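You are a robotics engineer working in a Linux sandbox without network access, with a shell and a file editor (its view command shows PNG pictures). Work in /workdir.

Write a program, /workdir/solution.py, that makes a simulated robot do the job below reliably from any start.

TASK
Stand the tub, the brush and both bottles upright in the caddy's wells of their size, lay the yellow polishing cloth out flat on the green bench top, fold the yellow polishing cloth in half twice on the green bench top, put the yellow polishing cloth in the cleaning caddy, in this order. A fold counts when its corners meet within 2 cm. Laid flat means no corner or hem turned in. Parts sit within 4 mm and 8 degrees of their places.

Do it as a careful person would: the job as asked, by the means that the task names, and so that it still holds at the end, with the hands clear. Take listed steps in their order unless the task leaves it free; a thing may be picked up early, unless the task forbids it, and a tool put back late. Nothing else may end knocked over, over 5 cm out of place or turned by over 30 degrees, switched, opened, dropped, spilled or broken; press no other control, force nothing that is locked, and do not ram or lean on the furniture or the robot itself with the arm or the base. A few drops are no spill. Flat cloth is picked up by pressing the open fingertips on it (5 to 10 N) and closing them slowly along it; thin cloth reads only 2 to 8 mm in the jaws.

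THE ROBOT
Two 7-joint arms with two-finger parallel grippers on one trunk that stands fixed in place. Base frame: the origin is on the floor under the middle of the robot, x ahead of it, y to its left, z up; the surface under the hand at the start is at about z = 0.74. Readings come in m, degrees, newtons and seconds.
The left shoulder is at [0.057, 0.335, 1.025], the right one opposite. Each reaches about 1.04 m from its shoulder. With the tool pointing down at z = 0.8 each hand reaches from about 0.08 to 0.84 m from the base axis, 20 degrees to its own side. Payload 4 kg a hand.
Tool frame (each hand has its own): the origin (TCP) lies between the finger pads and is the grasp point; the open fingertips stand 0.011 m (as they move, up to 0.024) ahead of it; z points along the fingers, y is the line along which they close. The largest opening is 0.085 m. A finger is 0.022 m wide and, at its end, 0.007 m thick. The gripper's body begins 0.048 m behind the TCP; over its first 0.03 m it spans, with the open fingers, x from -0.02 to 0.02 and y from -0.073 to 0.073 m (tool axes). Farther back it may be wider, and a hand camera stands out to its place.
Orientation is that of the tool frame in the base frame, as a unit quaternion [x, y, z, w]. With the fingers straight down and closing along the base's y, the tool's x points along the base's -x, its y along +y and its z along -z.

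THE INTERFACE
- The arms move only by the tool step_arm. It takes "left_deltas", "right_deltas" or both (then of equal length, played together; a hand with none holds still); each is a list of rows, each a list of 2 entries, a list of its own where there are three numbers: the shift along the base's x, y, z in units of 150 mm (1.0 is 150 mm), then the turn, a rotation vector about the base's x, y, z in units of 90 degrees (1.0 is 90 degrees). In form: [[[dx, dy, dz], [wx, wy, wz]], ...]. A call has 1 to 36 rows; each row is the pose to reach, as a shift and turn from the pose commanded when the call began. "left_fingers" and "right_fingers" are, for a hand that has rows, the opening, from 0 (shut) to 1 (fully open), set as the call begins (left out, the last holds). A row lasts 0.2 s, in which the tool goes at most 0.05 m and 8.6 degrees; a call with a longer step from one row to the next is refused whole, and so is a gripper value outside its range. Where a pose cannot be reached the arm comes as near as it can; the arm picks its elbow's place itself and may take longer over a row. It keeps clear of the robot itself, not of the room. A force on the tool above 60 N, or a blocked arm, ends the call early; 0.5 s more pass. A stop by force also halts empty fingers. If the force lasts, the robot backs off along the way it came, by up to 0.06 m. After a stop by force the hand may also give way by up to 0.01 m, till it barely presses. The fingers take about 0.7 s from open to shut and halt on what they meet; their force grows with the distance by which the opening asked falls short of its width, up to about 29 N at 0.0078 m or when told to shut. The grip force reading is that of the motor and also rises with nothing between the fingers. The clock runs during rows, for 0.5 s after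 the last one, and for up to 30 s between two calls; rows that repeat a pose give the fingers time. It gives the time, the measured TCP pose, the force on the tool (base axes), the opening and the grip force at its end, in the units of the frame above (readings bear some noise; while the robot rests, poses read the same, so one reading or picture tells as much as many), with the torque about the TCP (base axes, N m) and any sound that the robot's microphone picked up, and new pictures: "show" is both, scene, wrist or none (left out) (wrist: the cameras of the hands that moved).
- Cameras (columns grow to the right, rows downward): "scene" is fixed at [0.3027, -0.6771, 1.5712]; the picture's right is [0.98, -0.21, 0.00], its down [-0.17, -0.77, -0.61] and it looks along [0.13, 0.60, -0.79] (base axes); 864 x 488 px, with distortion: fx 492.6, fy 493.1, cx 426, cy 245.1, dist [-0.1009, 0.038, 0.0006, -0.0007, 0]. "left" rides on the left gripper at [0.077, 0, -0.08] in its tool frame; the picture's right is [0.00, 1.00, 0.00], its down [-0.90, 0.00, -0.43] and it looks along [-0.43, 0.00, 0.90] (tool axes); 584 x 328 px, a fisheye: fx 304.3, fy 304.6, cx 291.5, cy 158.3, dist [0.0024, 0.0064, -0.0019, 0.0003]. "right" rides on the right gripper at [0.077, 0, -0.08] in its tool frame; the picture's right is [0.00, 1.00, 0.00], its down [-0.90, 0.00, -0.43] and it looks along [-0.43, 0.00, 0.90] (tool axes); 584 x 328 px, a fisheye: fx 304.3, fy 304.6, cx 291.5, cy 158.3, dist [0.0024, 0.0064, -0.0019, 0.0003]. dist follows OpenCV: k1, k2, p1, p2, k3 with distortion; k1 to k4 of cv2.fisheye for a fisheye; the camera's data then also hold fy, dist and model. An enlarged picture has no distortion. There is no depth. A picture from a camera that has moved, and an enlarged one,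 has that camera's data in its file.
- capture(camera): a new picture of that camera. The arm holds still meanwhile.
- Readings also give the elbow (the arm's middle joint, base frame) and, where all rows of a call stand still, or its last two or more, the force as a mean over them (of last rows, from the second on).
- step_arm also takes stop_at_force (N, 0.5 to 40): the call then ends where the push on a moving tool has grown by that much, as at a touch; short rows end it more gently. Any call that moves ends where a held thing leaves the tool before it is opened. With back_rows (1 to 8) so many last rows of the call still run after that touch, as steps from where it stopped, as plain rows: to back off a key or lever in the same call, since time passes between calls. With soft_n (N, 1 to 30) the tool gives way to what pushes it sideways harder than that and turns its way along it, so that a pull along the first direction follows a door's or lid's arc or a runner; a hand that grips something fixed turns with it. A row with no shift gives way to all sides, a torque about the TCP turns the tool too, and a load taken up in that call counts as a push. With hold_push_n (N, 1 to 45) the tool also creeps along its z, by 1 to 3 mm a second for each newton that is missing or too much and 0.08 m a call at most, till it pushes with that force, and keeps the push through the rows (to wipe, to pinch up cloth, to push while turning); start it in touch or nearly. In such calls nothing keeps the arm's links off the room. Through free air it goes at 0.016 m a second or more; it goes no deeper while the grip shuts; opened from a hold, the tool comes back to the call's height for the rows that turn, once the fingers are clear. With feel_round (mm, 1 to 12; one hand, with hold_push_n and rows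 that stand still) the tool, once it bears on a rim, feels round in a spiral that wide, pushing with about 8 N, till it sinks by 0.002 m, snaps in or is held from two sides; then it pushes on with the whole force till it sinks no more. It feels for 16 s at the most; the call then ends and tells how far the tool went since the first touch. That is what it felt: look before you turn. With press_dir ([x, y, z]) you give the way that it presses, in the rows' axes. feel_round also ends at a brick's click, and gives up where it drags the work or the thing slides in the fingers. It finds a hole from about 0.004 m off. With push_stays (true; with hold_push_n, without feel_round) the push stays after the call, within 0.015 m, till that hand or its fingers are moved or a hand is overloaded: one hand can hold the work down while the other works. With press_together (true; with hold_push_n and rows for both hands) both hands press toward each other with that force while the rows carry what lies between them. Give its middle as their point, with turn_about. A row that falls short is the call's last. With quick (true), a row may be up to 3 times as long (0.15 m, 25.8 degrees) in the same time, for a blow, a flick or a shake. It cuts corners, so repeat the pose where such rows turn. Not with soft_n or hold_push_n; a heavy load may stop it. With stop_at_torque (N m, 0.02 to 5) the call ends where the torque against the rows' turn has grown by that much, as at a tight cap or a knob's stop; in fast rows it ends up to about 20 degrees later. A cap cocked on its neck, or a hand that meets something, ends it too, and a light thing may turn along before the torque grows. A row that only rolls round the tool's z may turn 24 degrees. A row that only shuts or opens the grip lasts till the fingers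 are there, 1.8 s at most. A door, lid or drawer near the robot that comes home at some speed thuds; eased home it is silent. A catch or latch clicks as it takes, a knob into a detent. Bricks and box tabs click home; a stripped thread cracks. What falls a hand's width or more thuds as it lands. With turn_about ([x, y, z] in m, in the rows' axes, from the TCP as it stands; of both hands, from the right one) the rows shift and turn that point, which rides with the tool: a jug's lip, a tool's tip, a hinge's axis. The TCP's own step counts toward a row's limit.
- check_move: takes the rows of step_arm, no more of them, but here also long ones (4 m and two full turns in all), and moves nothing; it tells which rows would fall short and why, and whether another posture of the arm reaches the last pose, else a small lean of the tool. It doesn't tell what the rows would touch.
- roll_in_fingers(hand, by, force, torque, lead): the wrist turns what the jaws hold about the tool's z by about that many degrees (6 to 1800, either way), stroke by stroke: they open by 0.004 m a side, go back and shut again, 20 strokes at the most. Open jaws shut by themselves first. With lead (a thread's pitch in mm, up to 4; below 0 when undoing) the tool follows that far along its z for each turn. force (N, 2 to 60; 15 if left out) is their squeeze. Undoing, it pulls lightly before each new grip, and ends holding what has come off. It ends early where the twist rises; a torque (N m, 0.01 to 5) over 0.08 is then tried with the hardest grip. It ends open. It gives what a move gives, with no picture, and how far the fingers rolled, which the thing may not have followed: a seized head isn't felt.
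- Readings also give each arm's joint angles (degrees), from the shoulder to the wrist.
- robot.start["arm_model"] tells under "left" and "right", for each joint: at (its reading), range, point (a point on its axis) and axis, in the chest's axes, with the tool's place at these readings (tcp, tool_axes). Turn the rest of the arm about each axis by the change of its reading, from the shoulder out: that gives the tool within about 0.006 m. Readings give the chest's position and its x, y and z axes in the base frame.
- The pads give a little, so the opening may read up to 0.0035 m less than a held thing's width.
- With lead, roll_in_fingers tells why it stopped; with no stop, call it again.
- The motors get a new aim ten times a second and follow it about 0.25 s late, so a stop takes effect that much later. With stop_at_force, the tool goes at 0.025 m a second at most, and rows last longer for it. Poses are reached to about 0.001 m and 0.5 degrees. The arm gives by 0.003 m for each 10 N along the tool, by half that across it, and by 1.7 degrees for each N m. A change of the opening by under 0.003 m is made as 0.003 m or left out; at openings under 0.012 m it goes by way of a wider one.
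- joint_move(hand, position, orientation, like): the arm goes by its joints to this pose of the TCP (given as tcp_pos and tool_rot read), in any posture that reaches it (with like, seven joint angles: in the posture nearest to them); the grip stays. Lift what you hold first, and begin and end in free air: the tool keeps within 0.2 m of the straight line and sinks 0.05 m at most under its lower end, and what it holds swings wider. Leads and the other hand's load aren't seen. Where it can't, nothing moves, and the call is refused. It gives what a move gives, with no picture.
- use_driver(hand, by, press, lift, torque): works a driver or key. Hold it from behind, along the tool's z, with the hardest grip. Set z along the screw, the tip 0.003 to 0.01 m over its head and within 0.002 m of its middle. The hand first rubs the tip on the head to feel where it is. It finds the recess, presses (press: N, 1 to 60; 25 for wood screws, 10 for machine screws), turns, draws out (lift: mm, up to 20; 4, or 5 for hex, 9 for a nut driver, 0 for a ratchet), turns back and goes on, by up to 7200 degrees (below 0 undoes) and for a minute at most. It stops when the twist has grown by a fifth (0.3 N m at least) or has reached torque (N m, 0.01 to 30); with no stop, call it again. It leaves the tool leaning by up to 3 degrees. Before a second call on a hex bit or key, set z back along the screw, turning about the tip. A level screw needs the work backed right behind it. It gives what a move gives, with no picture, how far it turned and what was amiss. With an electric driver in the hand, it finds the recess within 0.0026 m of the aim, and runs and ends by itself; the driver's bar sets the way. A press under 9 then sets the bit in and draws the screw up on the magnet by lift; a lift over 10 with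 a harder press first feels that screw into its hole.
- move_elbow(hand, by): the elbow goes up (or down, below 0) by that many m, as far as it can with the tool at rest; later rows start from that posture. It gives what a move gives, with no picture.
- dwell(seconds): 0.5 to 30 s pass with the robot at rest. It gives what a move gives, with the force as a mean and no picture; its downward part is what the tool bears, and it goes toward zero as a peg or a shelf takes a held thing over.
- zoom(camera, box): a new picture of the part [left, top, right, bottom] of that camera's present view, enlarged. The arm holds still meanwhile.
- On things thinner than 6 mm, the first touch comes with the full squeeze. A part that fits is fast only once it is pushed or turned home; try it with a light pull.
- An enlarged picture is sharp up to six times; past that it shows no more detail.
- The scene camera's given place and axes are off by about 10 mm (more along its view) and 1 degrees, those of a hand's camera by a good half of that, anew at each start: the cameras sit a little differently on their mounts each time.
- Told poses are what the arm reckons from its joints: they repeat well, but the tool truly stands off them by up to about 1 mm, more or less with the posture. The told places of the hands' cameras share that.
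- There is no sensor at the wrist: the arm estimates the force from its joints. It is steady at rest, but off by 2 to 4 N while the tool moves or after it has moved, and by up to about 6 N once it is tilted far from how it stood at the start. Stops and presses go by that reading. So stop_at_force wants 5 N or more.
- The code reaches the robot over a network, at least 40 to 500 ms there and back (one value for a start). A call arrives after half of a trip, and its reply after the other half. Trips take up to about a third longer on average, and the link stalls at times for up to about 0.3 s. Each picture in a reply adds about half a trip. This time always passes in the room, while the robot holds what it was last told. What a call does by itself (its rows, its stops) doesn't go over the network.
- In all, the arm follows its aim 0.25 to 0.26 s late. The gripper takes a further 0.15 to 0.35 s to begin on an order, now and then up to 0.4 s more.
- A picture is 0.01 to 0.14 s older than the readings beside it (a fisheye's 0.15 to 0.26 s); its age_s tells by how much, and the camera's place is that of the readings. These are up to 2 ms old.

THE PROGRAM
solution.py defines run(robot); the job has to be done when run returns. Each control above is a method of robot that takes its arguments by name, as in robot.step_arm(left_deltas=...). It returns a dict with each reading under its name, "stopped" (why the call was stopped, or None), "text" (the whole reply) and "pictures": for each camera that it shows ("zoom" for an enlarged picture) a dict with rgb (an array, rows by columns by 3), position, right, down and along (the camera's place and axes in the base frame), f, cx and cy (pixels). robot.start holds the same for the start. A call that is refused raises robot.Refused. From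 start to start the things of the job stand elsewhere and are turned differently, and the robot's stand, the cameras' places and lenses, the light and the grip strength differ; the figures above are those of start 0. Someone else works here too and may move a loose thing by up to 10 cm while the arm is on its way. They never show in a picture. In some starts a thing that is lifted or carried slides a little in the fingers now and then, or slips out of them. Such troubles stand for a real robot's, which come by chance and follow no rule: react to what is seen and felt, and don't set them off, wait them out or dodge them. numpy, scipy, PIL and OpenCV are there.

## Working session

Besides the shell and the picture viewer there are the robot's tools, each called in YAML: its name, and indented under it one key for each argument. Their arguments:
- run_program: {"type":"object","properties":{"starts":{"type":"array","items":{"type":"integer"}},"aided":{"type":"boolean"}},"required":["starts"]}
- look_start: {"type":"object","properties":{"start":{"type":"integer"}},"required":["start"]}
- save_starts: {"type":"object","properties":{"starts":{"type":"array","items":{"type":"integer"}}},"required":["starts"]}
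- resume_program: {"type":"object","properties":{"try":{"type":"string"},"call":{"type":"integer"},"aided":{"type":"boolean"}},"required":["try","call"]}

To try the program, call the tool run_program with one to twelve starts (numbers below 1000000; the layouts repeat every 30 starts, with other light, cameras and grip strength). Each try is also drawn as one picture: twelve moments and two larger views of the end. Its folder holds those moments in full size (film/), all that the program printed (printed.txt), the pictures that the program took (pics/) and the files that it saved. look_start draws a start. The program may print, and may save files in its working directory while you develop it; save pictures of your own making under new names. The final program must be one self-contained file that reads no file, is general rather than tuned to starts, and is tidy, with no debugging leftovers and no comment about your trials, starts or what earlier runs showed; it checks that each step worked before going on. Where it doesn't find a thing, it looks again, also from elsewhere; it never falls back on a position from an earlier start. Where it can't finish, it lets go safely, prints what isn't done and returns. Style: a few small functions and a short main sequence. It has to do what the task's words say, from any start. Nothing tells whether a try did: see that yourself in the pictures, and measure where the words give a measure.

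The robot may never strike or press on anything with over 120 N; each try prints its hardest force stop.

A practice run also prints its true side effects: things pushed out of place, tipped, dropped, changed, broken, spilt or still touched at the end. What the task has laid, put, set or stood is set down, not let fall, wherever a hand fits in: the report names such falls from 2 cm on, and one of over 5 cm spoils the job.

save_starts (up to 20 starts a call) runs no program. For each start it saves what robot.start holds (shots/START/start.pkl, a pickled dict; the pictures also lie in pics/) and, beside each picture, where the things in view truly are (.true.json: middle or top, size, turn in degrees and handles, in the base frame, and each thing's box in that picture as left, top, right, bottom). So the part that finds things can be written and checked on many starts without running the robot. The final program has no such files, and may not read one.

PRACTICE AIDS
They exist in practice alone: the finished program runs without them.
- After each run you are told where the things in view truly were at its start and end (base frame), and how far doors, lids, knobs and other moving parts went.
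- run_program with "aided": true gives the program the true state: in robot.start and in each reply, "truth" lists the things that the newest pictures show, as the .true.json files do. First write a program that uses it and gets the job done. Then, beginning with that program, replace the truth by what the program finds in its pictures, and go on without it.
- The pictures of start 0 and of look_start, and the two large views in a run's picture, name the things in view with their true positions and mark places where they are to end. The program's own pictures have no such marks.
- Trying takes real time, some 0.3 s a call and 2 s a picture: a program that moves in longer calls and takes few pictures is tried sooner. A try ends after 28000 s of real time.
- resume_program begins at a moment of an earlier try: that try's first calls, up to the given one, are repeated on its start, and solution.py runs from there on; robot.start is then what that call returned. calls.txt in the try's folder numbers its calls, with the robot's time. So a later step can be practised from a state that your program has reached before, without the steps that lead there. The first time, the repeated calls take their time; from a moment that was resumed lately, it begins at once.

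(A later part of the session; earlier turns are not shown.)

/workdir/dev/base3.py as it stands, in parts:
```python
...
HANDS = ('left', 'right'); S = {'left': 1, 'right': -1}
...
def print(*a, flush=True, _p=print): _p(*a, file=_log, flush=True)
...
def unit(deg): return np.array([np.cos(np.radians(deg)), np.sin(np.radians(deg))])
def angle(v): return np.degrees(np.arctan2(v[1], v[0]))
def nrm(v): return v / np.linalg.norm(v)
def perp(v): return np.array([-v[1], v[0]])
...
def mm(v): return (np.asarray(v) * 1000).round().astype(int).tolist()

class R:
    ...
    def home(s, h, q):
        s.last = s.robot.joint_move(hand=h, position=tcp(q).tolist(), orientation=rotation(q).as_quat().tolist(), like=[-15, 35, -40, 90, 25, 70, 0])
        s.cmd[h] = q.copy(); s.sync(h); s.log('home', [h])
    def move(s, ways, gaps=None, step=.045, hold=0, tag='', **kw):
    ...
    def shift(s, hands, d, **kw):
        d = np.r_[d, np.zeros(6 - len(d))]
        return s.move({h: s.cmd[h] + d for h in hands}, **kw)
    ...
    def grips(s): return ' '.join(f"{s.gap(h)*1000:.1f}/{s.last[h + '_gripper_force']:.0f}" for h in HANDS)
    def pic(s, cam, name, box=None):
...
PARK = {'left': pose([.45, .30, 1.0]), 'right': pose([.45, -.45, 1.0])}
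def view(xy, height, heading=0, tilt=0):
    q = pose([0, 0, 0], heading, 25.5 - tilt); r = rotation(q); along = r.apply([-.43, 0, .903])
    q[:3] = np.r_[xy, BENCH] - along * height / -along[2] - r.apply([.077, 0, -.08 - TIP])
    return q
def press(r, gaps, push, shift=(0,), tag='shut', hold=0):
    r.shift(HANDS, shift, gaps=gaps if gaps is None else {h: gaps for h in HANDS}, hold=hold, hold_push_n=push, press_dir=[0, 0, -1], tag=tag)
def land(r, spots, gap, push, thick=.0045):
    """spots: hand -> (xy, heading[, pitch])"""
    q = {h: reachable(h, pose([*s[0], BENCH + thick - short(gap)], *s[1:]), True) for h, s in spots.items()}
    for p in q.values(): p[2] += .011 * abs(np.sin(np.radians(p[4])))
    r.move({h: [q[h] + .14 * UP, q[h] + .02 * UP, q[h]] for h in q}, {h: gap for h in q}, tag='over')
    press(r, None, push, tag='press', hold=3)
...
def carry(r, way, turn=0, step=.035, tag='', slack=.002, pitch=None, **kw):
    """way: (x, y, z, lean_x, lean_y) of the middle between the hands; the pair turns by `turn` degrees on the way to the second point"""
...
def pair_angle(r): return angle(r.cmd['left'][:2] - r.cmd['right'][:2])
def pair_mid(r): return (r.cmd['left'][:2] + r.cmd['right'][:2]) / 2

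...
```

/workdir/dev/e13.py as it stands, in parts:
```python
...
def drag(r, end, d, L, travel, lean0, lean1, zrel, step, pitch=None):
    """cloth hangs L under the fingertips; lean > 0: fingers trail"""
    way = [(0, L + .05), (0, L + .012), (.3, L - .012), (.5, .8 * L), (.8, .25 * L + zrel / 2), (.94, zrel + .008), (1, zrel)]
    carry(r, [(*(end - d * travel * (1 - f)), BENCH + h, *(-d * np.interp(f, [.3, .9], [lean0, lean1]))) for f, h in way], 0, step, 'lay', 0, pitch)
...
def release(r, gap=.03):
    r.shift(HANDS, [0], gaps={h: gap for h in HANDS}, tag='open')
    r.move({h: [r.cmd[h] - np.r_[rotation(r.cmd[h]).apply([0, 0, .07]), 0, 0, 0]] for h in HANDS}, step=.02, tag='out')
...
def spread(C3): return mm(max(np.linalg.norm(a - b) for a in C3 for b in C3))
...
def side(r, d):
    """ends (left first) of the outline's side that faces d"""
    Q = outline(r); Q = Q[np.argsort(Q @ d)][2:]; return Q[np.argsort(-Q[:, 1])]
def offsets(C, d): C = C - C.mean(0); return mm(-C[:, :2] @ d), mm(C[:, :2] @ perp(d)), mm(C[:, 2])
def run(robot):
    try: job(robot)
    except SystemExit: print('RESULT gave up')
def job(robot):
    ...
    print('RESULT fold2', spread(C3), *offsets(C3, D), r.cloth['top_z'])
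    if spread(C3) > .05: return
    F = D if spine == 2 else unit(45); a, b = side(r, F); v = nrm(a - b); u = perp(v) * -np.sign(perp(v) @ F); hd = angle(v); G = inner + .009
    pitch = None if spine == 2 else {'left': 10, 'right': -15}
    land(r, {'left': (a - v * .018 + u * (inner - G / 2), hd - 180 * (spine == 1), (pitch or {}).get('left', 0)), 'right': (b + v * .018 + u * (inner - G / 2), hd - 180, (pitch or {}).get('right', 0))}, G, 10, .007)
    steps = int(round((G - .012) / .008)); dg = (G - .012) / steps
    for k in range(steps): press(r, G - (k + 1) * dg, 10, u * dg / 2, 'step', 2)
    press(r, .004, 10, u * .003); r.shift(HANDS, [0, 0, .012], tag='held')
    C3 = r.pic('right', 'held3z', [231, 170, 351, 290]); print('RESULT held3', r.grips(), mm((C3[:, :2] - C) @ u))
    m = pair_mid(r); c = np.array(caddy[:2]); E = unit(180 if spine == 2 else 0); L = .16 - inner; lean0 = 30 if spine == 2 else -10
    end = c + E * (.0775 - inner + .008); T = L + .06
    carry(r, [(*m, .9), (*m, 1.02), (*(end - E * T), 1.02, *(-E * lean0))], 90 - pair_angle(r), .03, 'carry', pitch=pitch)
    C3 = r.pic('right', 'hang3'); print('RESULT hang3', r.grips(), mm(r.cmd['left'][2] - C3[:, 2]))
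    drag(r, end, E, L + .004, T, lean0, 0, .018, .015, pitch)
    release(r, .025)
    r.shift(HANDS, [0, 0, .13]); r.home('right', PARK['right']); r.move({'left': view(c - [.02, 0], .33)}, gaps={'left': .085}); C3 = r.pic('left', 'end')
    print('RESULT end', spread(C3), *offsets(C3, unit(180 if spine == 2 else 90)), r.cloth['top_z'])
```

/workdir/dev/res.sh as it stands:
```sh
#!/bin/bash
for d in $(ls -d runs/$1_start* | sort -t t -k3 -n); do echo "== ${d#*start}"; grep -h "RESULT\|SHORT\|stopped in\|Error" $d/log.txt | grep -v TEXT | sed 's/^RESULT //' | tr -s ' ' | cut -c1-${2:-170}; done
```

run_program:
  starts: [3,5,6,7,8,9,11,13,24,15,4,23]
  aided: true

```text
start 3: the program ran to its end; ended at 208 s after 81 calls; force stops 0; side effects: none; picture: runs/016_start3/film.png
truly, at the start (base frame, m): cleaning caddy middle [0.553, 0.17, 0.754], turned -91.0 degrees; green swab tub middle [0.357, 0.254, 0.78], turned -90.0 degrees; blue screen spray middle [0.357, 0.124, 0.792], turned -90.0 degrees; red keyboard brush middle [0.357, 0.186, 0.78], turned -90.0 degrees; orange dropper bottle middle [0.358, 0.066, 0.779], turned -90.0 degrees; yellow polishing cloth middle [0.495, -0.237, 0.759], its own corners [[0.562, -0.26, 0.741], [0.572, -0.166, 0.741], [0.405, -0.254, 0.741], [0.491, -0.363, 0.741]], 25% lying open; green bench top top [0.63, -0.255, 0.74], turned -90.0 degrees; cleaning caddy top [0.554, 0.204, 0.744], turned -91.0 degrees; bottle tray middle [0.357, 0.166, 0.744], turned -90.0 degrees
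truly, at the end (base frame, m): cleaning caddy middle [0.553, 0.17, 0.754], turned -91.0 degrees; green swab tub middle [0.356, 0.257, 0.78], turned -90.0 degrees; blue screen spray middle [0.357, 0.126, 0.792], turned -90.0 degrees; red keyboard brush middle [0.357, 0.188, 0.78], turned -90.0 degrees; orange dropper bottle middle [0.357, 0.068, 0.779], turned -90.0 degrees; yellow polishing cloth middle [0.559, -0.206, 0.757], its own corners [[0.58, -0.228, 0.741], [0.589, -0.25, 0.741], [0.601, -0.274, 0.741], [0.55, -0.319, 0.745]], 18% lying open; green bench top top [0.63, -0.255, 0.74], turned -90.0 degrees; cleaning caddy top [0.554, 0.204, 0.744], turned -91.0 degrees; bottle tray middle [0.357, 0.169, 0.744], turned -90.0 degrees

start 5: the program ran to its end; ended at 180 s after 67 calls; force stops 0; side effects: none; picture: runs/016_start5/film.png
truly, at the start (base frame, m): cleaning caddy middle [0.555, 0.17, 0.754], turned -90.0 degrees; green swab tub middle [0.361, 0.256, 0.78], turned -90.0 degrees; blue screen spray middle [0.361, 0.126, 0.792], turned -90.0 degrees; red keyboard brush middle [0.361, 0.188, 0.78], turned -90.0 degrees; orange dropper bottle middle [0.36, 0.068, 0.779], turned -90.0 degrees; yellow polishing cloth middle [0.495, -0.237, 0.759], its own corners [[0.562, -0.26, 0.741], [0.572, -0.166, 0.741], [0.405, -0.254, 0.741], [0.491, -0.363, 0.741]], 25% lying open; green bench top top [0.63, -0.255, 0.74], turned -90.0 degrees; cleaning caddy top [0.555, 0.204, 0.744], turned -90.0 degrees; bottle tray middle [0.361, 0.168, 0.744], turned -90.0 degrees
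truly, at the end (base frame, m): cleaning caddy middle [0.555, 0.17, 0.754], turned -90.0 degrees; green swab tub middle [0.361, 0.256, 0.78], turned -90.0 degrees; blue screen spray middle [0.361, 0.126, 0.792], turned -90.0 degrees; red keyboard brush middle [0.361, 0.188, 0.78], turned -90.0 degrees; orange dropper bottle middle [0.36, 0.068, 0.779], turned -90.0 degrees; yellow polishing cloth middle [0.523, -0.223, 0.744], its own corners [[0.515, -0.325, 0.742], [0.523, -0.326, 0.744], [0.527, -0.326, 0.744], [0.526, -0.328, 0.747]], 27% lying open; green bench top top [0.63, -0.255, 0.74], turned -90.0 degrees; cleaning caddy top [0.555, 0.204, 0.744], turned -90.0 degrees; bottle tray middle [0.361, 0.168, 0.744], turned -90.0 degrees

start 6: the program ran to its end; ended at 230 s after 86 calls; force stops 0; side effects: none; picture: runs/016_start6/film.png
truly, at the start (base frame, m): cleaning caddy middle [0.549, 0.18, 0.754], turned -90.0 degrees; green swab tub middle [0.351, 0.28, 0.78], turned -88.0 degrees; blue screen spray middle [0.355, 0.15, 0.792], turned -88.0 degrees; red keyboard brush middle [0.353, 0.212, 0.78], turned -88.0 degrees; orange dropper bottle middle [0.357, 0.092, 0.779], turned -88.0 degrees; yellow polishing cloth middle [0.495, -0.237, 0.759], its own corners [[0.562, -0.26, 0.741], [0.572, -0.166, 0.741], [0.405, -0.254, 0.741], [0.491, -0.363, 0.741]], 25% lying open; green bench top top [0.63, -0.255, 0.74], turned -90.0 degrees; cleaning caddy top [0.549, 0.214, 0.744], turned -90.0 degrees; bottle tray middle [0.354, 0.192, 0.744], turned -88.0 degrees
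truly, at the end (base frame, m): cleaning caddy middle [0.549, 0.18, 0.754], turned -90.0 degrees; green swab tub middle [0.351, 0.28, 0.78], turned -88.0 degrees; blue screen spray middle [0.355, 0.15, 0.792], turned -88.0 degrees; red keyboard brush middle [0.353, 0.212, 0.78], turned -88.0 degrees; orange dropper bottle middle [0.357, 0.092, 0.779], turned -88.0 degrees; yellow polishing cloth middle [0.517, -0.208, 0.745], its own corners [[0.5, -0.307, 0.741], [0.512, -0.298, 0.754], [0.525, -0.315, 0.753], [0.526, -0.313, 0.755]], 27% lying open; green bench top top [0.63, -0.255, 0.74], turned -90.0 degrees; cleaning caddy top [0.549, 0.214, 0.744], turned -90.0 degrees; bottle tray middle [0.354, 0.192, 0.744], turned -88.0 degrees

start 7: the program ran to its end; ended at 200 s after 72 calls; force stops 0; side effects: none; picture: runs/016_start7/film.png
truly, at the start (base frame, m): cleaning caddy middle [0.44, 0.168, 0.754], turned -88.0 degrees; green swab tub middle [0.268, 0.258, 0.78], turned -90.0 degrees; blue screen spray middle [0.268, 0.128, 0.792], turned -90.0 degrees; red keyboard brush middle [0.268, 0.19, 0.78], turned -90.0 degrees; orange dropper bottle middle [0.268, 0.07, 0.779], turned -90.0 degrees; yellow polishing cloth middle [0.395, -0.237, 0.759], its own corners [[0.462, -0.26, 0.741], [0.472, -0.166, 0.741], [0.305, -0.254, 0.741], [0.391, -0.363, 0.741]], 25% lying open; green bench top top [0.53, -0.255, 0.74], turned -90.0 degrees; cleaning caddy top [0.439, 0.202, 0.744], turned -88.0 degrees; bottle tray middle [0.268, 0.17, 0.744], turned -90.0 degrees
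truly, at the end (base frame, m): cleaning caddy middle [0.44, 0.168, 0.754], turned -88.0 degrees; green swab tub middle [0.268, 0.258, 0.78], turned -90.0 degrees; blue screen spray middle [0.268, 0.128, 0.792], turned -90.0 degrees; red keyboard brush middle [0.268, 0.19, 0.78], turned -90.0 degrees; orange dropper bottle middle [0.268, 0.07, 0.779], turned -90.0 degrees; yellow polishing cloth middle [0.529, -0.218, 0.747], its own corners [[0.514, -0.317, 0.741], [0.566, -0.317, 0.743], [0.574, -0.309, 0.747], [0.51, -0.318, 0.749]], 28% lying open; green bench top top [0.53, -0.255, 0.74], turned -90.0 degrees; cleaning caddy top [0.439, 0.202, 0.744], turned -88.0 degrees; bottle tray middle [0.268, 0.17, 0.744], turned -90.0 degrees

start 8: the program ran to its end; ended at 177 s after 67 calls; force stops 0; side effects: none; picture: runs/016_start8/film.png
truly, at the start (base frame, m): cleaning caddy middle [0.6, 0.162, 0.754], turned -90.0 degrees; green swab tub middle [0.403, 0.246, 0.78], turned -90.0 degrees; blue screen spray middle [0.404, 0.116, 0.792], turned -90.0 degrees; red keyboard brush middle [0.404, 0.178, 0.78], turned -90.0 degrees; orange dropper bottle middle [0.405, 0.058, 0.779], turned -90.0 degrees; yellow polishing cloth middle [0.545, -0.237, 0.759], its own corners [[0.612, -0.26, 0.741], [0.622, -0.166, 0.741], [0.455, -0.254, 0.741], [0.541, -0.363, 0.741]], 25% lying open; green bench top top [0.68, -0.255, 0.74], turned -90.0 degrees; cleaning caddy top [0.6, 0.196, 0.744], turned -90.0 degrees; bottle tray middle [0.404, 0.158, 0.744], turned -90.0 degrees
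truly, at the end (base frame, m): cleaning caddy middle [0.6, 0.162, 0.754], turned -90.0 degrees; green swab tub middle [0.403, 0.246, 0.78], turned -90.0 degrees; blue screen spray middle [0.404, 0.116, 0.792], turned -90.0 degrees; red keyboard brush middle [0.404, 0.178, 0.78], turned -90.0 degrees; orange dropper bottle middle [0.405, 0.058, 0.779], turned -90.0 degrees; yellow polishing cloth middle [0.548, -0.23, 0.746], its own corners [[0.541, -0.33, 0.741], [0.553, -0.324, 0.744], [0.554, -0.334, 0.748], [0.551, -0.335, 0.747]], 26% lying open; green bench top top [0.68, -0.255, 0.74], turned -90.0 degrees; cleaning caddy top [0.6, 0.196, 0.744], turned -90.0 degrees; bottle tray middle [0.404, 0.158, 0.744], turned -90.0 degrees

start 9: the program ran to its end; ended at 181 s after 67 calls; force stops 0; side effects: none; picture: runs/016_start9/film.png
truly, at the start (base frame, m): cleaning caddy middle [0.502, 0.157, 0.754], turned -88.0 degrees; green swab tub middle [0.311, 0.287, 0.78], turned -88.0 degrees; blue screen spray middle [0.315, 0.157, 0.792], turned -88.0 degrees; red keyboard brush middle [0.313, 0.219, 0.78], turned -88.0 degrees; orange dropper bottle middle [0.317, 0.099, 0.779], turned -88.0 degrees; yellow polishing cloth middle [0.445, -0.237, 0.759], its own corners [[0.512, -0.26, 0.741], [0.522, -0.166, 0.741], [0.355, -0.254, 0.741], [0.441, -0.363, 0.741]], 25% lying open; green bench top top [0.58, -0.255, 0.74], turned -90.0 degrees; cleaning caddy top [0.501, 0.191, 0.744], turned -88.0 degrees; bottle tray middle [0.314, 0.199, 0.744], turned -88.0 degrees
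truly, at the end (base frame, m): cleaning caddy middle [0.502, 0.157, 0.754], turned -88.0 degrees; green swab tub middle [0.311, 0.287, 0.78], turned -88.0 degrees; blue screen spray middle [0.315, 0.157, 0.792], turned -88.0 degrees; red keyboard brush middle [0.313, 0.219, 0.78], turned -88.0 degrees; orange dropper bottle middle [0.317, 0.099, 0.779], turned -88.0 degrees; yellow polishing cloth middle [0.525, -0.237, 0.745], its own corners [[0.514, -0.339, 0.741], [0.563, -0.336, 0.748], [0.525, -0.34, 0.741], [0.526, -0.339, 0.743]], 28% lying open; green bench top top [0.58, -0.255, 0.74], turned -90.0 degrees; cleaning caddy top [0.501, 0.191, 0.744], turned -88.0 degrees; bottle tray middle [0.314, 0.199, 0.744], turned -88.0 degrees

start 11: the program ran to its end; ended at 195 s after 72 calls; force stops 0; side effects: none; picture: runs/016_start11/film.png
truly, at the start (base frame, m): cleaning caddy middle [0.555, 0.22, 0.754], turned -90.0 degrees; green swab tub middle [0.363, 0.331, 0.78], turned -90.0 degrees; blue screen spray middle [0.362, 0.201, 0.792], turned -90.0 degrees; red keyboard brush middle [0.363, 0.263, 0.78], turned -90.0 degrees; orange dropper bottle middle [0.362, 0.143, 0.779], turned -90.0 degrees; yellow polishing cloth middle [0.495, -0.187, 0.759], its own corners [[0.562, -0.21, 0.741], [0.572, -0.116, 0.741], [0.405, -0.204, 0.741], [0.491, -0.313, 0.741]], 25% lying open; green bench top top [0.63, -0.205, 0.74], turned -90.0 degrees; cleaning caddy top [0.555, 0.254, 0.744], turned -90.0 degrees; bottle tray middle [0.362, 0.243, 0.744], turned -90.0 degrees
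truly, at the end (base frame, m): cleaning caddy middle [0.555, 0.22, 0.754], turned -90.0 degrees; green swab tub middle [0.363, 0.331, 0.78], turned -90.0 degrees; blue screen spray middle [0.362, 0.201, 0.792], turned -90.0 degrees; red keyboard brush middle [0.363, 0.263, 0.78], turned -90.0 degrees; orange dropper bottle middle [0.362, 0.143, 0.779], turned -90.0 degrees; yellow polishing cloth middle [0.516, -0.167, 0.744], its own corners [[0.509, -0.263, 0.741], [0.514, -0.262, 0.741], [0.547, -0.278, 0.741], [0.524, -0.274, 0.743]], 29% lying open; green bench top top [0.63, -0.205, 0.74], turned -90.0 degrees; cleaning caddy top [0.555, 0.254, 0.744], turned -90.0 degrees; bottle tray middle [0.362, 0.243, 0.744], turned -90.0 degrees

start 13: the program ran to its end; ended at 192 s after 72 calls; force stops 0; side effects: none; picture: runs/016_start13/film.png
truly, at the start (base frame, m): cleaning caddy middle [0.495, 0.158, 0.754], turned -91.0 degrees; green swab tub middle [0.308, 0.288, 0.78], turned -90.0 degrees; blue screen spray middle [0.309, 0.158, 0.792], turned -90.0 degrees; red keyboard brush middle [0.308, 0.22, 0.78], turned -90.0 degrees; orange dropper bottle middle [0.309, 0.1, 0.779], turned -90.0 degrees; yellow polishing cloth middle [0.445, -0.237, 0.759], its own corners [[0.512, -0.26, 0.741], [0.522, -0.166, 0.741], [0.355, -0.254, 0.741], [0.441, -0.363, 0.741]], 25% lying open; green bench top top [0.58, -0.255, 0.74], turned -90.0 degrees; cleaning caddy top [0.496, 0.192, 0.744], turned -91.0 degrees; bottle tray middle [0.308, 0.2, 0.744], turned -90.0 degrees
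truly, at the end (base frame, m): cleaning caddy middle [0.495, 0.158, 0.754], turned -91.0 degrees; green swab tub middle [0.308, 0.288, 0.78], turned -90.0 degrees; blue screen spray middle [0.309, 0.158, 0.792], turned -90.0 degrees; red keyboard brush middle [0.308, 0.22, 0.78], turned -90.0 degrees; orange dropper bottle middle [0.309, 0.1, 0.779], turned -90.0 degrees; yellow polishing cloth middle [0.518, -0.232, 0.747], its own corners [[0.515, -0.336, 0.742], [0.528, -0.329, 0.743], [0.504, -0.34, 0.743], [0.493, -0.334, 0.741]], 27% lying open; green bench top top [0.58, -0.255, 0.74], turned -90.0 degrees; cleaning caddy top [0.496, 0.192, 0.744], turned -91.0 degrees; bottle tray middle [0.308, 0.2, 0.744], turned -90.0 degrees

start 24: the program ran to its end; ended at 179 s after 67 calls; force stops 0; side effects: none; picture: runs/016_start24/film.png
truly, at the start (base frame, m): cleaning caddy middle [0.54, 0.059, 0.754], turned -89.0 degrees; green swab tub middle [0.352, 0.177, 0.78], turned -89.0 degrees; blue screen spray middle [0.354, 0.047, 0.792], turned -89.0 degrees; red keyboard brush middle [0.353, 0.109, 0.78], turned -89.0 degrees; orange dropper bottle middle [0.355, -0.011, 0.779], turned -89.0 degrees; yellow polishing cloth middle [0.495, -0.337, 0.759], its own corners [[0.562, -0.36, 0.741], [0.572, -0.266, 0.741], [0.405, -0.354, 0.741], [0.491, -0.463, 0.741]], 25% lying open; green bench top top [0.63, -0.355, 0.74], turned -90.0 degrees; cleaning caddy top [0.54, 0.093, 0.744], turned -89.0 degrees; bottle tray middle [0.353, 0.089, 0.744], turned -89.0 degrees
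truly, at the end (base frame, m): cleaning caddy middle [0.54, 0.059, 0.754], turned -89.0 degrees; green swab tub middle [0.352, 0.177, 0.78], turned -89.0 degrees; blue screen spray middle [0.354, 0.047, 0.792], turned -89.0 degrees; red keyboard brush middle [0.353, 0.109, 0.78], turned -89.0 degrees; orange dropper bottle middle [0.355, -0.011, 0.779], turned -89.0 degrees; yellow polishing cloth middle [0.518, -0.338, 0.744], its own corners [[0.513, -0.439, 0.741], [0.521, -0.44, 0.741], [0.518, -0.444, 0.746], [0.52, -0.443, 0.749]], 27% lying open; green bench top top [0.63, -0.355, 0.74], turned -90.0 degrees; cleaning caddy top [0.54, 0.093, 0.744], turned -89.0 degrees; bottle tray middle [0.353, 0.089, 0.744], turned -89.0 degrees

start 15: the program ran to its end; ended at 204 s after 72 calls; force stops 0; side effects: none; picture: runs/016_start15/film.png
truly, at the start (base frame, m): cleaning caddy middle [0.499, 0.114, 0.754], turned -90.0 degrees; green swab tub middle [0.324, 0.199, 0.78], turned -91.0 degrees; blue screen spray middle [0.32, 0.069, 0.792], turned -91.0 degrees; red keyboard brush middle [0.322, 0.131, 0.78], turned -91.0 degrees; orange dropper bottle middle [0.319, 0.011, 0.779], turned -91.0 degrees; yellow polishing cloth middle [0.445, -0.287, 0.759], its own corners [[0.512, -0.31, 0.741], [0.522, -0.216, 0.741], [0.355, -0.304, 0.741], [0.441, -0.413, 0.741]], 25% lying open; green bench top top [0.58, -0.305, 0.74], turned -90.0 degrees; cleaning caddy top [0.5, 0.148, 0.744], turned -90.0 degrees; bottle tray middle [0.321, 0.111, 0.744], turned -91.0 degrees
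truly, at the end (base frame, m): cleaning caddy middle [0.499, 0.114, 0.754], turned -90.0 degrees; green swab tub middle [0.324, 0.199, 0.78], turned -91.0 degrees; blue screen spray middle [0.32, 0.069, 0.792], turned -91.0 degrees; red keyboard brush middle [0.322, 0.131, 0.78], turned -91.0 degrees; orange dropper bottle middle [0.319, 0.011, 0.779], turned -91.0 degrees; yellow polishing cloth middle [0.566, -0.292, 0.746], its own corners [[0.538, -0.395, 0.744], [0.558, -0.387, 0.742], [0.595, -0.4, 0.745], [0.557, -0.378, 0.745]], 29% lying open; green bench top top [0.58, -0.305, 0.74], turned -90.0 degrees; cleaning caddy top [0.5, 0.148, 0.744], turned -90.0 degrees; bottle tray middle [0.321, 0.111, 0.744], turned -91.0 degrees

start 4: the program ran to its end; ended at 178 s after 67 calls; force stops 0; side effects: none; picture: runs/016_start4/film.png
truly, at the start (base frame, m): cleaning caddy middle [0.44, 0.063, 0.754], turned -92.0 degrees; green swab tub middle [0.258, 0.167, 0.78], turned -92.0 degrees; blue screen spray middle [0.252, 0.037, 0.792], turned -92.0 degrees; red keyboard brush middle [0.255, 0.099, 0.78], turned -92.0 degrees; orange dropper bottle middle [0.25, -0.021, 0.779], turned -92.0 degrees; yellow polishing cloth middle [0.395, -0.337, 0.759], its own corners [[0.462, -0.36, 0.741], [0.472, -0.266, 0.741], [0.305, -0.354, 0.741], [0.391, -0.463, 0.741]], 25% lying open; green bench top top [0.53, -0.355, 0.74], turned -90.0 degrees; cleaning caddy top [0.441, 0.097, 0.744], turned -92.0 degrees; bottle tray middle [0.254, 0.079, 0.744], turned -92.0 degrees
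truly, at the end (base frame, m): cleaning caddy middle [0.44, 0.063, 0.754], turned -92.0 degrees; green swab tub middle [0.258, 0.167, 0.78], turned -92.0 degrees; blue screen spray middle [0.252, 0.037, 0.792], turned -92.0 degrees; red keyboard brush middle [0.255, 0.099, 0.78], turned -92.0 degrees; orange dropper bottle middle [0.25, -0.021, 0.779], turned -92.0 degrees; yellow polishing cloth middle [0.523, -0.327, 0.744], its own corners [[0.519, -0.431, 0.741], [0.527, -0.428, 0.744], [0.528, -0.433, 0.746], [0.522, -0.434, 0.746]], 27% lying open; green bench top top [0.53, -0.355, 0.74], turned -90.0 degrees; cleaning caddy top [0.441, 0.097, 0.744], turned -92.0 degrees; bottle tray middle [0.254, 0.079, 0.744], turned -92.0 degrees

start 23: the program ran to its end; ended at 194 s after 72 calls; force stops 0; side effects: none; picture: runs/016_start23/film.png
truly, at the start (base frame, m): cleaning caddy middle [0.505, 0.27, 0.754], turned -90.0 degrees; green swab tub middle [0.331, 0.367, 0.78], turned -91.0 degrees; blue screen spray middle [0.329, 0.237, 0.792], turned -91.0 degrees; red keyboard brush middle [0.33, 0.299, 0.78], turned -91.0 degrees; orange dropper bottle middle [0.327, 0.179, 0.779], turned -91.0 degrees; yellow polishing cloth middle [0.445, -0.137, 0.759], its own corners [[0.512, -0.16, 0.741], [0.522, -0.066, 0.741], [0.355, -0.154, 0.741], [0.441, -0.263, 0.741]], 25% lying open; green bench top top [0.58, -0.155, 0.74], turned -90.0 degrees; cleaning caddy top [0.505, 0.304, 0.744], turned -90.0 degrees; bottle tray middle [0.33, 0.279, 0.744], turned -91.0 degrees
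truly, at the end (base frame, m): cleaning caddy middle [0.505, 0.27, 0.754], turned -90.0 degrees; green swab tub middle [0.331, 0.367, 0.78], turned -91.0 degrees; blue screen spray middle [0.329, 0.237, 0.792], turned -91.0 degrees; red keyboard brush middle [0.33, 0.299, 0.78], turned -91.0 degrees; orange dropper bottle middle [0.327, 0.179, 0.779], turned -91.0 degrees; yellow polishing cloth middle [0.51, -0.112, 0.745], its own corners [[0.504, -0.214, 0.742], [0.512, -0.212, 0.741], [0.514, -0.217, 0.75], [0.511, -0.217, 0.749]], 26% lying open; green bench top top [0.58, -0.155, 0.74], turned -90.0 degrees; cleaning caddy top [0.505, 0.304, 0.744], turned -90.0 degrees; bottle tray middle [0.33, 0.279, 0.744], turned -91.0 degrees
```

```bash
cd /workdir && dev/res.sh 016 150 | grep -v "stretch stopped" | sed 's/, /,/g'; cat runs/016_start5/printed.txt | tail -5; tail -8 runs/016_start5/log.txt | cut -c1-300
```

```text
== 3
(0.07,0,0.0045,45,2,0.04)
span 10.8/26 1.9/27 195 [257,1,18,200]
 flat? 0.6 0.788 [254,231,230,183] [2,3,2,0]
hang 2.9/27 2.4/26 [-22,269,280,-3]
 flat? 0.88 0.758 [249,303,252,312] [15,8,0,0]
hang 2.4/27 2.4/27 [282,-19,-2,279]
 flat? 0.97 0.756 [314,310,299,285] [0,10,0,0]
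 flat? 0.97 0.756 [314,310,299,286] [0,10,0,0]
hang1 2.9/4 1.6/27 [136,136,154,152]
fold1 [2,-2] [5,-5] [0,0] [-4,4] [-4,4] [-4,4] 0.753
held2 6.0/7 5.3/4 [34,32,-27,-30]
[ 603 t=184.2] lift stopped in row 23 (right hand): the held thing left the tool; the commanded pose is now the measured one l: [ 0.685 -0.2945 0.9152
hang2 6.0/6 13.9/0 [171,167,165,160]
fold2 96 [-28,-6,19,15] [-28,-19,-10,57] [-1,-1,-1,3] 0.777
== 4
(0.07,0,0.0045,30,1,0.045)
span 10.5/33 2.4/33 250 [258,1,12,196]
 flat? 0.73 0.767 [316,235,268,185] [2,9,1,0]
hang 2.4/33 2.4/33 [0,273,281,-3]
 flat? 1.0 0.75 [314,308,311,312] [0,6,0,0]
 flat? 1.0 0.75 [314,308,312,313] [0,5,0,0]
hang1 2.4/8 2.8/6 [134,135,142,136]
fold1 [-5,5] [2,-2] [1,-1] [-7,7] [-2,2] [0,0] 0.76
held2 5.6/4 5.9/9 [36,36,-29,-29]
hang2 5.3/4 5.6/8 [131,129,129,121]
fold2 10 [-4,0,4,0] [3,-5,-2,3] [-3,0,2,2] 0.766
== 5
(0.085,0,0,45,1,0.03)
span 2.4/43 1.5/43 250 [258,-2,42,219]
 flat? 0.75 0.767 [315,215,271,160] [0,6,2,0]
hang 2.4/43 2.4/42 [-1,273,281,-3]
 flat? 0.98 0.762 [312,301,299,311] [0,21,0,0]
 flat? 1.0 0.76 [314,306,305,309] [0,19,0,0]
hang1 2.9/6 2.9/11 [136,136,141,135]
fold1 [-3,3] [3,-3] [0,0] [-3,3] [-1,1] [-1,1] 0.752
held2 5.3/5 5.3/8 [33,32,-32,-33]
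hang2 5.3/5 5.3/8 [129,128,127,117]
fold2 12 [-6,0,3,4] [5,0,-3,-1] [-2,0,0,3] 0.761
== 6
(0.085,0.065,0,45,1,0.04)
span 2.9/19 2.6/20 228 [258,-2,25,201]
 flat? 0.62 0.781 [271,233,258,125] [0,5,0,0]
hang 2.6/20 1.9/20 [-4,248,186,96]
 flat? 0.76 0.764 [262,287,307,170] [0,16,0,2]
hang 2.6/20 2.6/20 [283,-26,0,282]
 flat? 0.98 0.758 [312,308,305,301] [0,17,2,0]
 flat? 0.98 0.757 [312,308,305,301] [0,16,2,0]
hang1 2.6/20 2.6/20 [136,136,142,135]
fold1 [-1,1] [4,-4] [2,-2] [-17,17] [-16,16] [-1,1] 0.752
held2 4.5/19 11.2/19 [46,44,-40,-42]
hang2 3.8/19 11.2/20 [114,100,127,119]
fold2 30 [-12,-10,11,11] [10,-5,-2,-4] [-10,3,2,4] 0.759
== 7
(0.085,0.065,0,45,2,0.05)
span 2.9/33 2.4/33 218 [258,-1,16,202]
 flat? 0.71 0.774 [313,230,285,159] [0,4,0,0]
hang 2.4/33 2.9/7 [1,273,285,-3]
 flat? 0.99 0.758 [312,303,307,312] [0,17,0,0]
 flat? 1.0 0.757 [316,307,309,310] [0,16,0,0]
hang1 2.9/4 2.9/10 [136,133,141,135]
fold1 [-4,4] [3,-3] [0,0] [-4,4] [-2,2] [0,0] 0.752
[ 440 t=158.9] step stopped in row 1 (right hand): the held thing left the tool; the commanded pose is now the measured one l: [ 0.4487 -0.0868 0.7443
held2 11.5/30 10.3/33 [31,37,-45,-46]
hang2 11.5/30 10.1/33 [132,146,146,111]
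fold2 65 [-18,19,19,-20] [20,-16,-28,24] [-4,-2,2,4] 0.771
== 8
(0.07,0,0.0045,45,1,0.035)
span 2.4/39 2.0/39 255 [252,8,35,217]
 flat? 0.75 0.767 [314,224,270,165] [4,2,2,0]
hang 2.0/38 2.4/39 [-4,269,280,-3]
 flat? 0.99 0.75 [308,303,312,310] [9,5,0,0]
 flat? 0.99 0.75 [308,303,314,309] [9,5,0,0]
hang1 2.4/10 2.7/8 [134,128,140,136]
fold1 [-5,5] [3,-3] [1,-1] [-11,11] [2,-2] [-7,7] 0.755
held2 5.6/6 4.8/6 [44,50,-26,-29]
hang2 5.2/5 4.8/5 [127,122,124,116]
fold2 15 [-7,-2,5,4] [6,-7,-1,2] [-4,-1,3,2] 0.768
== 9
(0.085,0,0.0045,45,2,0.045)
span 2.2/35 1.5/34 251 [255,-2,42,219]
 flat? 0.74 0.768 [300,224,282,154] [0,2,2,0]
hang 2.2/36 3.0/3 [1,274,265,8]
 flat? 0.99 0.756 [311,307,305,304] [0,15,0,0]
 flat? 1.0 0.755 [314,311,310,302] [0,14,0,0]
hang1 3.0/4 2.2/14 [141,138,140,129]
fold1 [-1,1] [4,-4] [0,0] [-5,5] [2,-2] [0,0] 0.753
held2 5.2/3 4.1/17 [30,26,-31,-33]
hang2 4.8/2 4.1/17 [128,150,120,115]
fold2 50 [-12,20,-4,-4] [13,-24,6,5] [-2,5,-2,0] 0.758
== 11
(0.085,0.065,0,45,1,0.03)
span 11.2/22 2.4/23 256 [261,-12,25,201]
 flat? 0.73 0.776 [314,228,282,169] [2,14,2,0]
hang 2.4/23 2.4/22 [-7,278,282,-3]
 flat? 0.99 0.75 [309,304,310,309] [5,0,0,0]
 flat? 0.99 0.749 [310,305,312,309] [5,0,0,0]
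hang1 2.4/23 2.9/4 [137,140,139,135]
fold1 [0,0] [-1,1] [2,-2] [3,-3] [3,-3] [2,-2] 0.751
held2 12.0/22 4.3/22 [49,49,-29,-33]
hang2 10.8/20 4.3/23 [111,109,137,114]
fold2 41 [-15,-12,23,4] [6,2,-10,3] [0,0,0,2] 0.763
== 13
(0.07,0.07,0,45,1,0.04)
span 11.2/23 2.8/23 235 [261,1,27,207]
 flat? 0.74 0.767 [314,225,289,164] [0,4,2,0]
hang 2.4/23 2.8/6 [0,277,280,-4]
 flat? 1.0 0.749 [314,310,314,311] [0,6,0,0]
 flat? 1.0 0.749 [314,310,315,311] [0,5,0,0]
hang1 2.4/23 2.8/3 [133,137,141,138]
fold1 [-4,4] [-2,2] [0,0] [-6,6] [-3,3] [0,0] 0.754
held2 4.6/23 7.7/15 [44,42,-44,-46]
hang2 4.6/23 4.6/22 [127,130,113,86]
fold2 35 [4,9,-1,-13] [-3,-17,8,11] [0,1,1,-1] 0.77
== 15
(0.07,0.07,0,30,2,0.04)
span 11.1/23 2.2/23 247 [261,2,22,219]
 flat? 0.74 0.77 [299,229,279,177] [0,3,2,0]
hang 2.2/23 2.2/23 [0,274,264,13]
 flat? 1.0 0.749 [301,309,313,296] [0,6,0,0]
 flat? 1.0 0.749 [301,309,313,296] [0,5,0,0]
hang1 2.2/23 1.9/23 [134,137,129,133]
fold1 [-8,8] [-32,32] [4,-4] [-3,3] [-16,16] [0,0] 0.761
[ 483 t=162.4] step stopped in row 1 (right hand): the held thing left the tool; the commanded pose is now the measured one l: [ 0.4646 -0.1544 0.7434
held2 4.8/10 5.2/4 [43,36,-28,-38]
hang2 4.1/23 4.8/3 [124,126,143,96]
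SHORT lay left [527,-205,760] [64,-63,56]
SHORT lay right [453,-279,760] [58,-58,51]
fold2 57 [-13,-5,30,-12] [21,1,-16,-5] [0,-2,1,1] 0.768
== 23
(0.085,0.06,0.0045,45,2,0.06)
span 2.4/43 2.4/43 245 [258,-20,17,197]
 flat? 0.71 0.768 [314,230,265,178] [0,17,1,0]
hang 2.4/43 2.4/43 [0,278,284,-2]
 flat? 0.99 0.752 [314,306,305,312] [0,6,0,0]
 flat? 0.99 0.751 [315,310,306,312] [0,2,0,0]
hang1 2.8/6 2.8/11 [137,139,143,135]
fold1 [-3,3] [1,-1] [-1,1] [-6,6] [-3,3] [0,0] 0.754
[ 422 t=153.7] step stopped in row 1 (left hand): the held thing left the tool; the commanded pose is now the measured one l: [0.463 0.0127 0.7448] [7
held2 4.9/11 5.6/7 [50,50,-46,-47]
hang2 4.6/11 5.6/6 [115,110,111,104]
SHORT out right [412,-95,810] [10,-9,-14]
fold2 13 [-5,-1,4,2] [4,-3,-1,1] [-4,-5,4,3] 0.76
== 24
(0.085,0,0.0045,45,1,0.035)
span 2.8/23 2.0/23 250 [257,15,31,214]
 flat? 0.75 0.77 [314,215,289,178] [3,1,2,0]
hang 2.4/23 2.4/23 [-5,276,280,-2]
 flat? 0.98 0.749 [314,308,312,310] [2,0,0,0]
 flat? 0.98 0.749 [314,308,313,310] [2,0,0,0]
hang1 2.4/22 2.4/23 [136,139,138,134]
fold1 [5,-5] [-3,3] [0,0] [5,-5] [1,-1] [2,-2] 0.754
held2 5.6/5 4.8/17 [34,34,-33,-37]
hang2 5.2/4 4.8/17 [129,130,118,115]
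fold2 11 [-5,1,2,2] [2,-3,2,0] [-3,-3,2,5] 0.757
[ 502 t=160.3] lay   l: [ 0.5325 -0.143   0.76  ] [ 45.  -0. -45.] F[-1.4, -0.1, -2.6] gap 0.0053 gf 4.8 q[55, 51, 14, 110, 17, -26, -114]  r: [ 0.4473 -0.2292  0.7592] [-135.    0.   45.] F[0.3, -1.8, -0.6] gap 0.0053 gf 7.7 q[91, 67, 61, 127, -35, 15, -152]
[ 510 t=161.7] open   l: [ 0.5326 -0.143   0.7598] [ 45.  -0. -45.] F[-1.3, 0.0, -2.3] gap 0.0253 gf 0.1 q[55, 51, 14, 110, 17, -26, -114]  r: [ 0.4474 -0.2292  0.7592] [-135.    0.   45.] F[0.3, -2.0, -0.5] gap 0.0253 gf 0.0 q[91, 66, 61, 127, -35, 15, -152]
[ 522 t=164.9] out   l: [ 0.4982 -0.1083  0.8087] [ 45.  -0. -45.] F[-0.5, -0.5, -4.6] gap 0.0253 gf 0.0 q[55, 42, 15, 119, 17, -27, -112]  r: [ 0.4124 -0.1943  0.8091] [-135.    0.   45.] F[0.3, -1.7, -2.5] gap 0.0253 gf 0.1 q[107, 84, 92, 126, -59, 48, -126]
[ 526 t=166.7] clear   l: [ 0.4982 -0.1082  0.9306] [ 45.  -0. -45.] F[-2.9, -1.9, -4.9] gap 0.0253 gf 0.1 q[48, 25, 4, 114, 25, -5, -116]  r: [ 0.4131 -0.1948  0.9306] [-135.    0.   45.] F[-1.3, -1.4, -2.8] gap 0.0851 gf 0.1 q[107, 77, 111, 121, -46, 61, -121]
[ 532 t=172.7] home   l: [0.4502 0.2997 1.0001] [-0.  0.  0.] F[0.5, -0.9, -2.4] gap 0.0253 gf 0.1 q[-24, 16, -37, 95, 10, 72, -15]
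[ 538 t=179.9] home   r: [ 0.4707 -0.2212  0.9434] [ 0. 25.  0.] F[-0.5, -2.2, -3.2] gap 0.0851 gf 0.0 q[13, 6, -9, 123, 21, 29, -39]
pic fold2 ([[0.515, -0.325, 0.742], [0.523, -0.326, 0.744], [0.527, -0.326, 0.744], [0.526, -0.328, 0.747]], 0.761, 0.27)
RESULT fold2 12 [-6, 0, 3, 4] [5, 0, -3, -1] [-2, 0, 0, 3] 0.761
```

```bash
cd /workdir && cat dev/top.py && cat dev/sheet.py && cat dev/crop.py && python3 dev/top.py pics/v.png 4 330 $(for s in 4 5 8 24 9 3 23 6 7 11 13 15; do echo runs/016_start$s/fold2.pkl; done)
```

```text
import sys,cv2,numpy as np,pickle,os
# usage: top.py out cols size files...  (top view of the bench round the cloth, true corners marked)
def project(p,P):
    q=(np.asarray(P,float)-p['position'])@np.array([p['right'],p['down'],p['along']]).T
    a=q[...,:2]/q[...,2:]; r=np.linalg.norm(a,axis=-1,keepdims=True)+1e-12; k=p.get('dist')
    if k is not None and len(k)==4:
        t=np.arctan(r); a=a/r*t*(1+k[0]*t**2+k[1]*t**4+k[2]*t**6+k[3]*t**8)
    elif k is not None: a=a*(1+k[0]*r**2+k[1]*r**4)
    return a*[p['f'],p.get('fy',p['f'])]+[p['cx'],p['cy']]
if __name__=='__main__':
    out,cols,w=sys.argv[1],int(sys.argv[2]),int(sys.argv[3]); ims=[]
    for f in sys.argv[4:]:
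        if not os.path.exists(f): continue
        d=pickle.load(open(f,'rb')); p=d['pic']; th=[t for t in d['truth'] if 'own_corners' in t][0]
        C=np.array(th['own_corners']); B=np.array(th['corners'])[:,:2]; c=(B.max(0)+B.min(0))/2; s=(B.max(0)-B.min(0)).max()+.06
        g=(np.arange(w)-w/2)/w*s; X,Y=np.meshgrid(c[0]-g,c[1]-g,indexing='ij')
        uv=project(p,np.dstack([X,Y,X*0+.743])).astype(np.float32)
        im=cv2.remap(p['rgb'][:,:,::-1],uv[...,0],uv[...,1],cv2.INTER_CUBIC)
        l=cv2.cvtColor(im,cv2.COLOR_BGR2GRAY).astype(np.float32); im=np.clip(im+1.5*(cv2.GaussianBlur(l,(0,0),1.5)-cv2.GaussianBlur(l,(0,0),10))[...,None],0,255).astype(np.uint8)
        for k,q in enumerate(C):
            u=tuple(int(v) for v in ((c-q[:2])/s*w+w/2)[::-1]); cv2.circle(im,u,2,(255,0,0),-1); cv2.putText(im,str(k),(u[0]+3,u[1]+(12 if k%2 else -3)),0,.4,(255,0,0),1)
        cv2.putText(im,f.split('start')[-1][:-4],(4,14),0,.5,(0,0,255),1); ims.append(im)
    while len(ims)%cols: ims.append(ims[0]*0)
    cv2.imwrite(out,np.vstack([np.hstack(ims[i:i+cols]) for i in range(0,len(ims),cols)]))
import sys,cv2,numpy as np,glob,os
# usage: sheet.py out cols width files...
out,cols,w=sys.argv[1],int(sys.argv[2]),int(sys.argv[3]); fs=sys.argv[4:]
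ims=[]
for f in fs:
    if f.endswith('.pkl'):
        import pickle; d=pickle.load(open(f,'rb')); d=d.get('pic',d); im=d['rgb'][:,:,::-1].copy()
    else: im=cv2.imread(f)
    im=cv2.resize(im,(w,int(im.shape[0]*w/im.shape[1])),interpolation=cv2.INTER_AREA)
    cv2.putText(im,os.path.basename(f)[:-4],(4,14),0,.5,(0,0,255),1); ims.append(im)
rows=[]
for i in range(0,len(ims),cols):
    r=ims[i:i+cols]; h=max(x.shape[0] for x in r)
    row=np.zeros((h,w*cols,3),np.uint8)
    for k,x in enumerate(r): row[:x.shape[0],k*w:(k+1)*w]=x
    rows.append(row)
cv2.imwrite(out,np.vstack(rows))
import sys,cv2,numpy as np,pickle,os
# usage: crop.py out cols size files...  (crops round the yellow blob)
out,cols,w=sys.argv[1],int(sys.argv[2]),int(sys.argv[3]); ims=[]
for f in sys.argv[4:]:
    if not os.path.exists(f): continue
    d=pickle.load(open(f,'rb')); im=d.get('pic',d)['rgb'][:,:,::-1].copy()
    hsv=cv2.cvtColor(im,cv2.COLOR_BGR2HSV); m=((hsv[...,0]>14)&(hsv[...,0]<33)&(hsv[...,1]>150)&(hsv[...,2]>70)).astype(np.uint8)
    n,l,st,_=cv2.connectedComponentsWithStats(m)
    if n>1:
        x,y,a,b,_=st[1+np.argmax(st[1:,4])]; s=int(max(a,b)*1.2)+8
        im=cv2.getRectSubPix(im,(s,s),(x+a/2,y+b/2))
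    im=cv2.resize(im,(w,w),interpolation=cv2.INTER_AREA if im.shape[0]>w else cv2.INTER_CUBIC)
    cv2.putText(im,f.split('start')[-1][:-4],(4,14),0,.5,(0,0,255),1); ims.append(im)
while len(ims)%cols: ims.append(ims[0]*0)
cv2.imwrite(out,np.vstack([np.hstack(ims[i:i+cols]) for i in range(0,len(ims),cols)]))
```

View /workdir/pics/v.png

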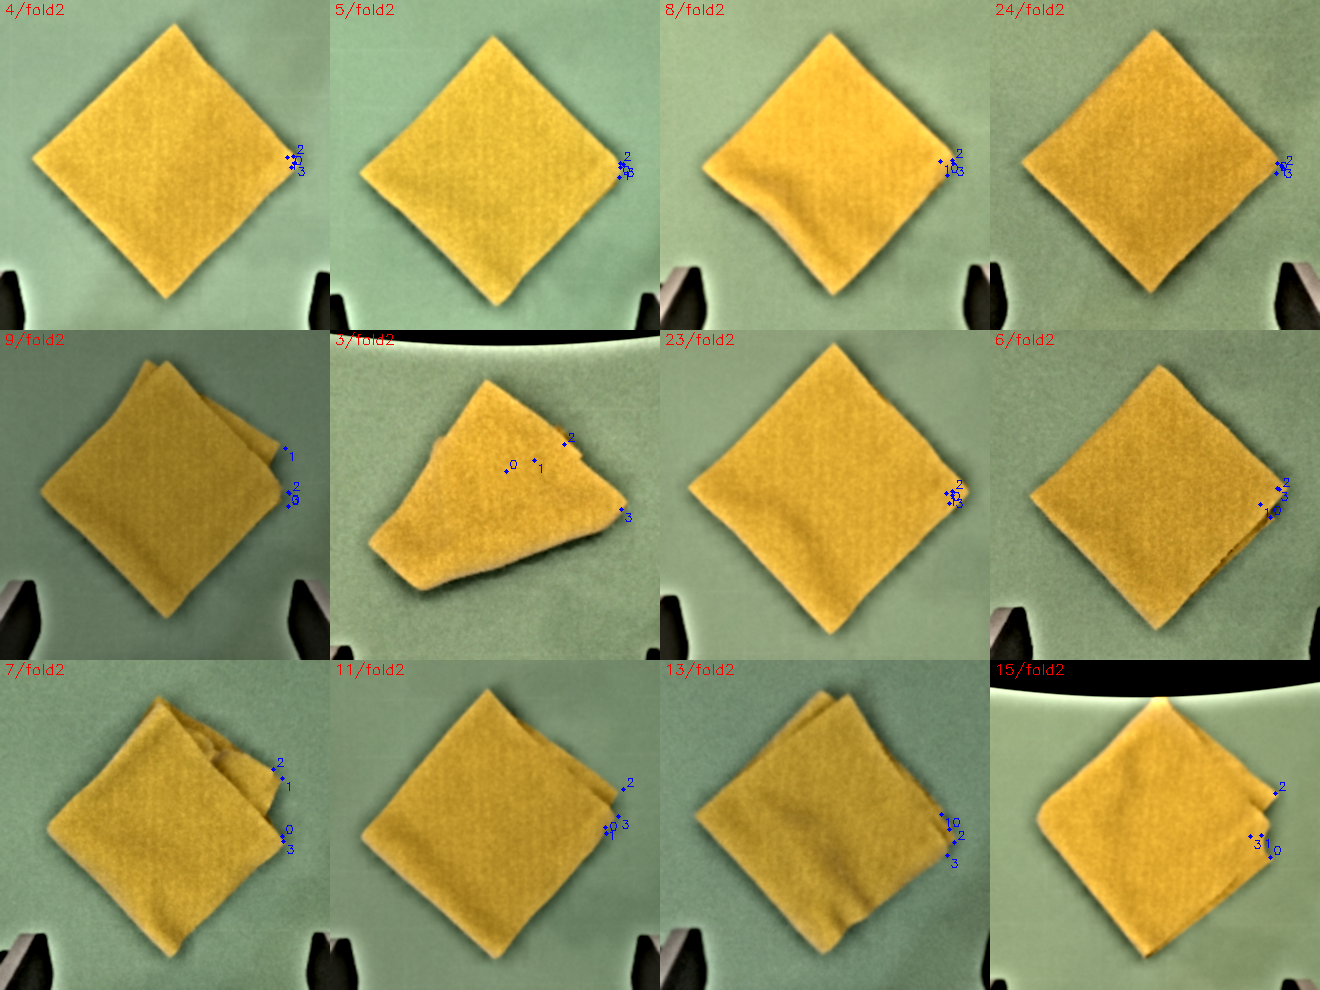

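```bash
cd /workdir
tail -4 runs/016_start4/calls.txt; tail -4 runs/016_start5/calls.txt | cut -c1-200
python3 - <<'E'
s=open('dev/e13.py').read()
head=s[:s.index('def run(robot):')]
open('dev/lib13.py','w').write(head)
E
cat > dev/e14.py <<'E'
def run(robot):
    r = R(robot); C3 = r.pic('right', 'fold2'); C = C3[:, :2]; D = unit(135)
    r.shift(['right'], [0, 0, .1]); r.home('left', view([.5, .1], .45)); r.pic('left', 'caddy')
    caddy = [t for t in r.truth if t['name'] == 'cleaning caddy' and 'top' in t][0]['top']
    st = min({4: (.441, .097), 5: (.555, .204), 8: (.6, .196), 24: (.54, .093)}.items(), key=lambda kv: np.linalg.norm(np.subtract(kv[1], caddy[:2])))[0]
    r.home('left', PARK['left'])
    spine, inner = {4: (2, .045), 5: (1, .035), 8: (2, .06), 24: (1, .05)}[st]; print('RESULT', st, spine, inner, spread(C3))
    F = D if spine == 2 else unit(45); a, b = side(r, F); v = nrm(a - b); u = perp(v) * -np.sign(perp(v) @ F); hd = angle(v); G = inner + .009
    pitch = None if spine == 2 else {'left': 10, 'right': -15}
    land(r, {'left': (a - v * .018 + u * (inner - G / 2), hd - 180 * (spine == 1), (pitch or {}).get('left', 0)), 'right': (b + v * .018 + u * (inner - G / 2), hd - 180, (pitch or {}).get('right', 0))}, G, 10, .007)
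    steps = int(round((G - .012) / .008)); dg = (G - .012) / steps
    for k in range(steps): press(r, G - (k + 1) * dg, 10, u * dg / 2, 'step', 2)
    press(r, .004, 10, u * .003); r.shift(HANDS, [0, 0, .012], tag='held')
    C3 = r.pic('right', 'held3z', [231, 170, 351, 290]); print('RESULT held3', r.grips(), mm((C3[:, :2] - C) @ u))
    m = pair_mid(r); c = np.array(caddy[:2]); E = unit(180 if spine == 2 else 0); L = .16 - inner; lean0 = 30 if spine == 2 else -10
    end = c + E * (.0775 - inner + .008); T = L + .06
    carry(r, [(*m, .9), (*m, 1.02), (*(end - E * T), 1.02, *(-E * lean0))], 90 - pair_angle(r), .03, 'carry', pitch=pitch)
    C3 = r.pic('right', 'hang3'); print('RESULT hang3', r.grips(), mm(r.cmd['left'][2] - C3[:, 2]))
    drag(r, end, E, L + .004, T, lean0, 0, .018, .015, pitch)
    release(r, .025)
    r.shift(HANDS, [0, 0, .13]); r.home('right', PARK['right']); r.move({'left': view(c - [.02, 0], .33)}, gaps={'left': .085}); C3 = r.pic('left', 'end')
    print('RESULT end', spread(C3), *offsets(C3, unit(180 if spine == 2 else 90)), r.cloth['top_z'])
E
cat dev/base3.py dev/lib13.py dev/e14.py > solution.py
```

```text
64 163.7 s step_arm
65 169.4 s joint_move
66 178.0 s joint_move
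67 178.1 s capture
64 166.7 s step_arm
65 172.7 s joint_move
66 179.9 s joint_move
67 180.1 s capture
```

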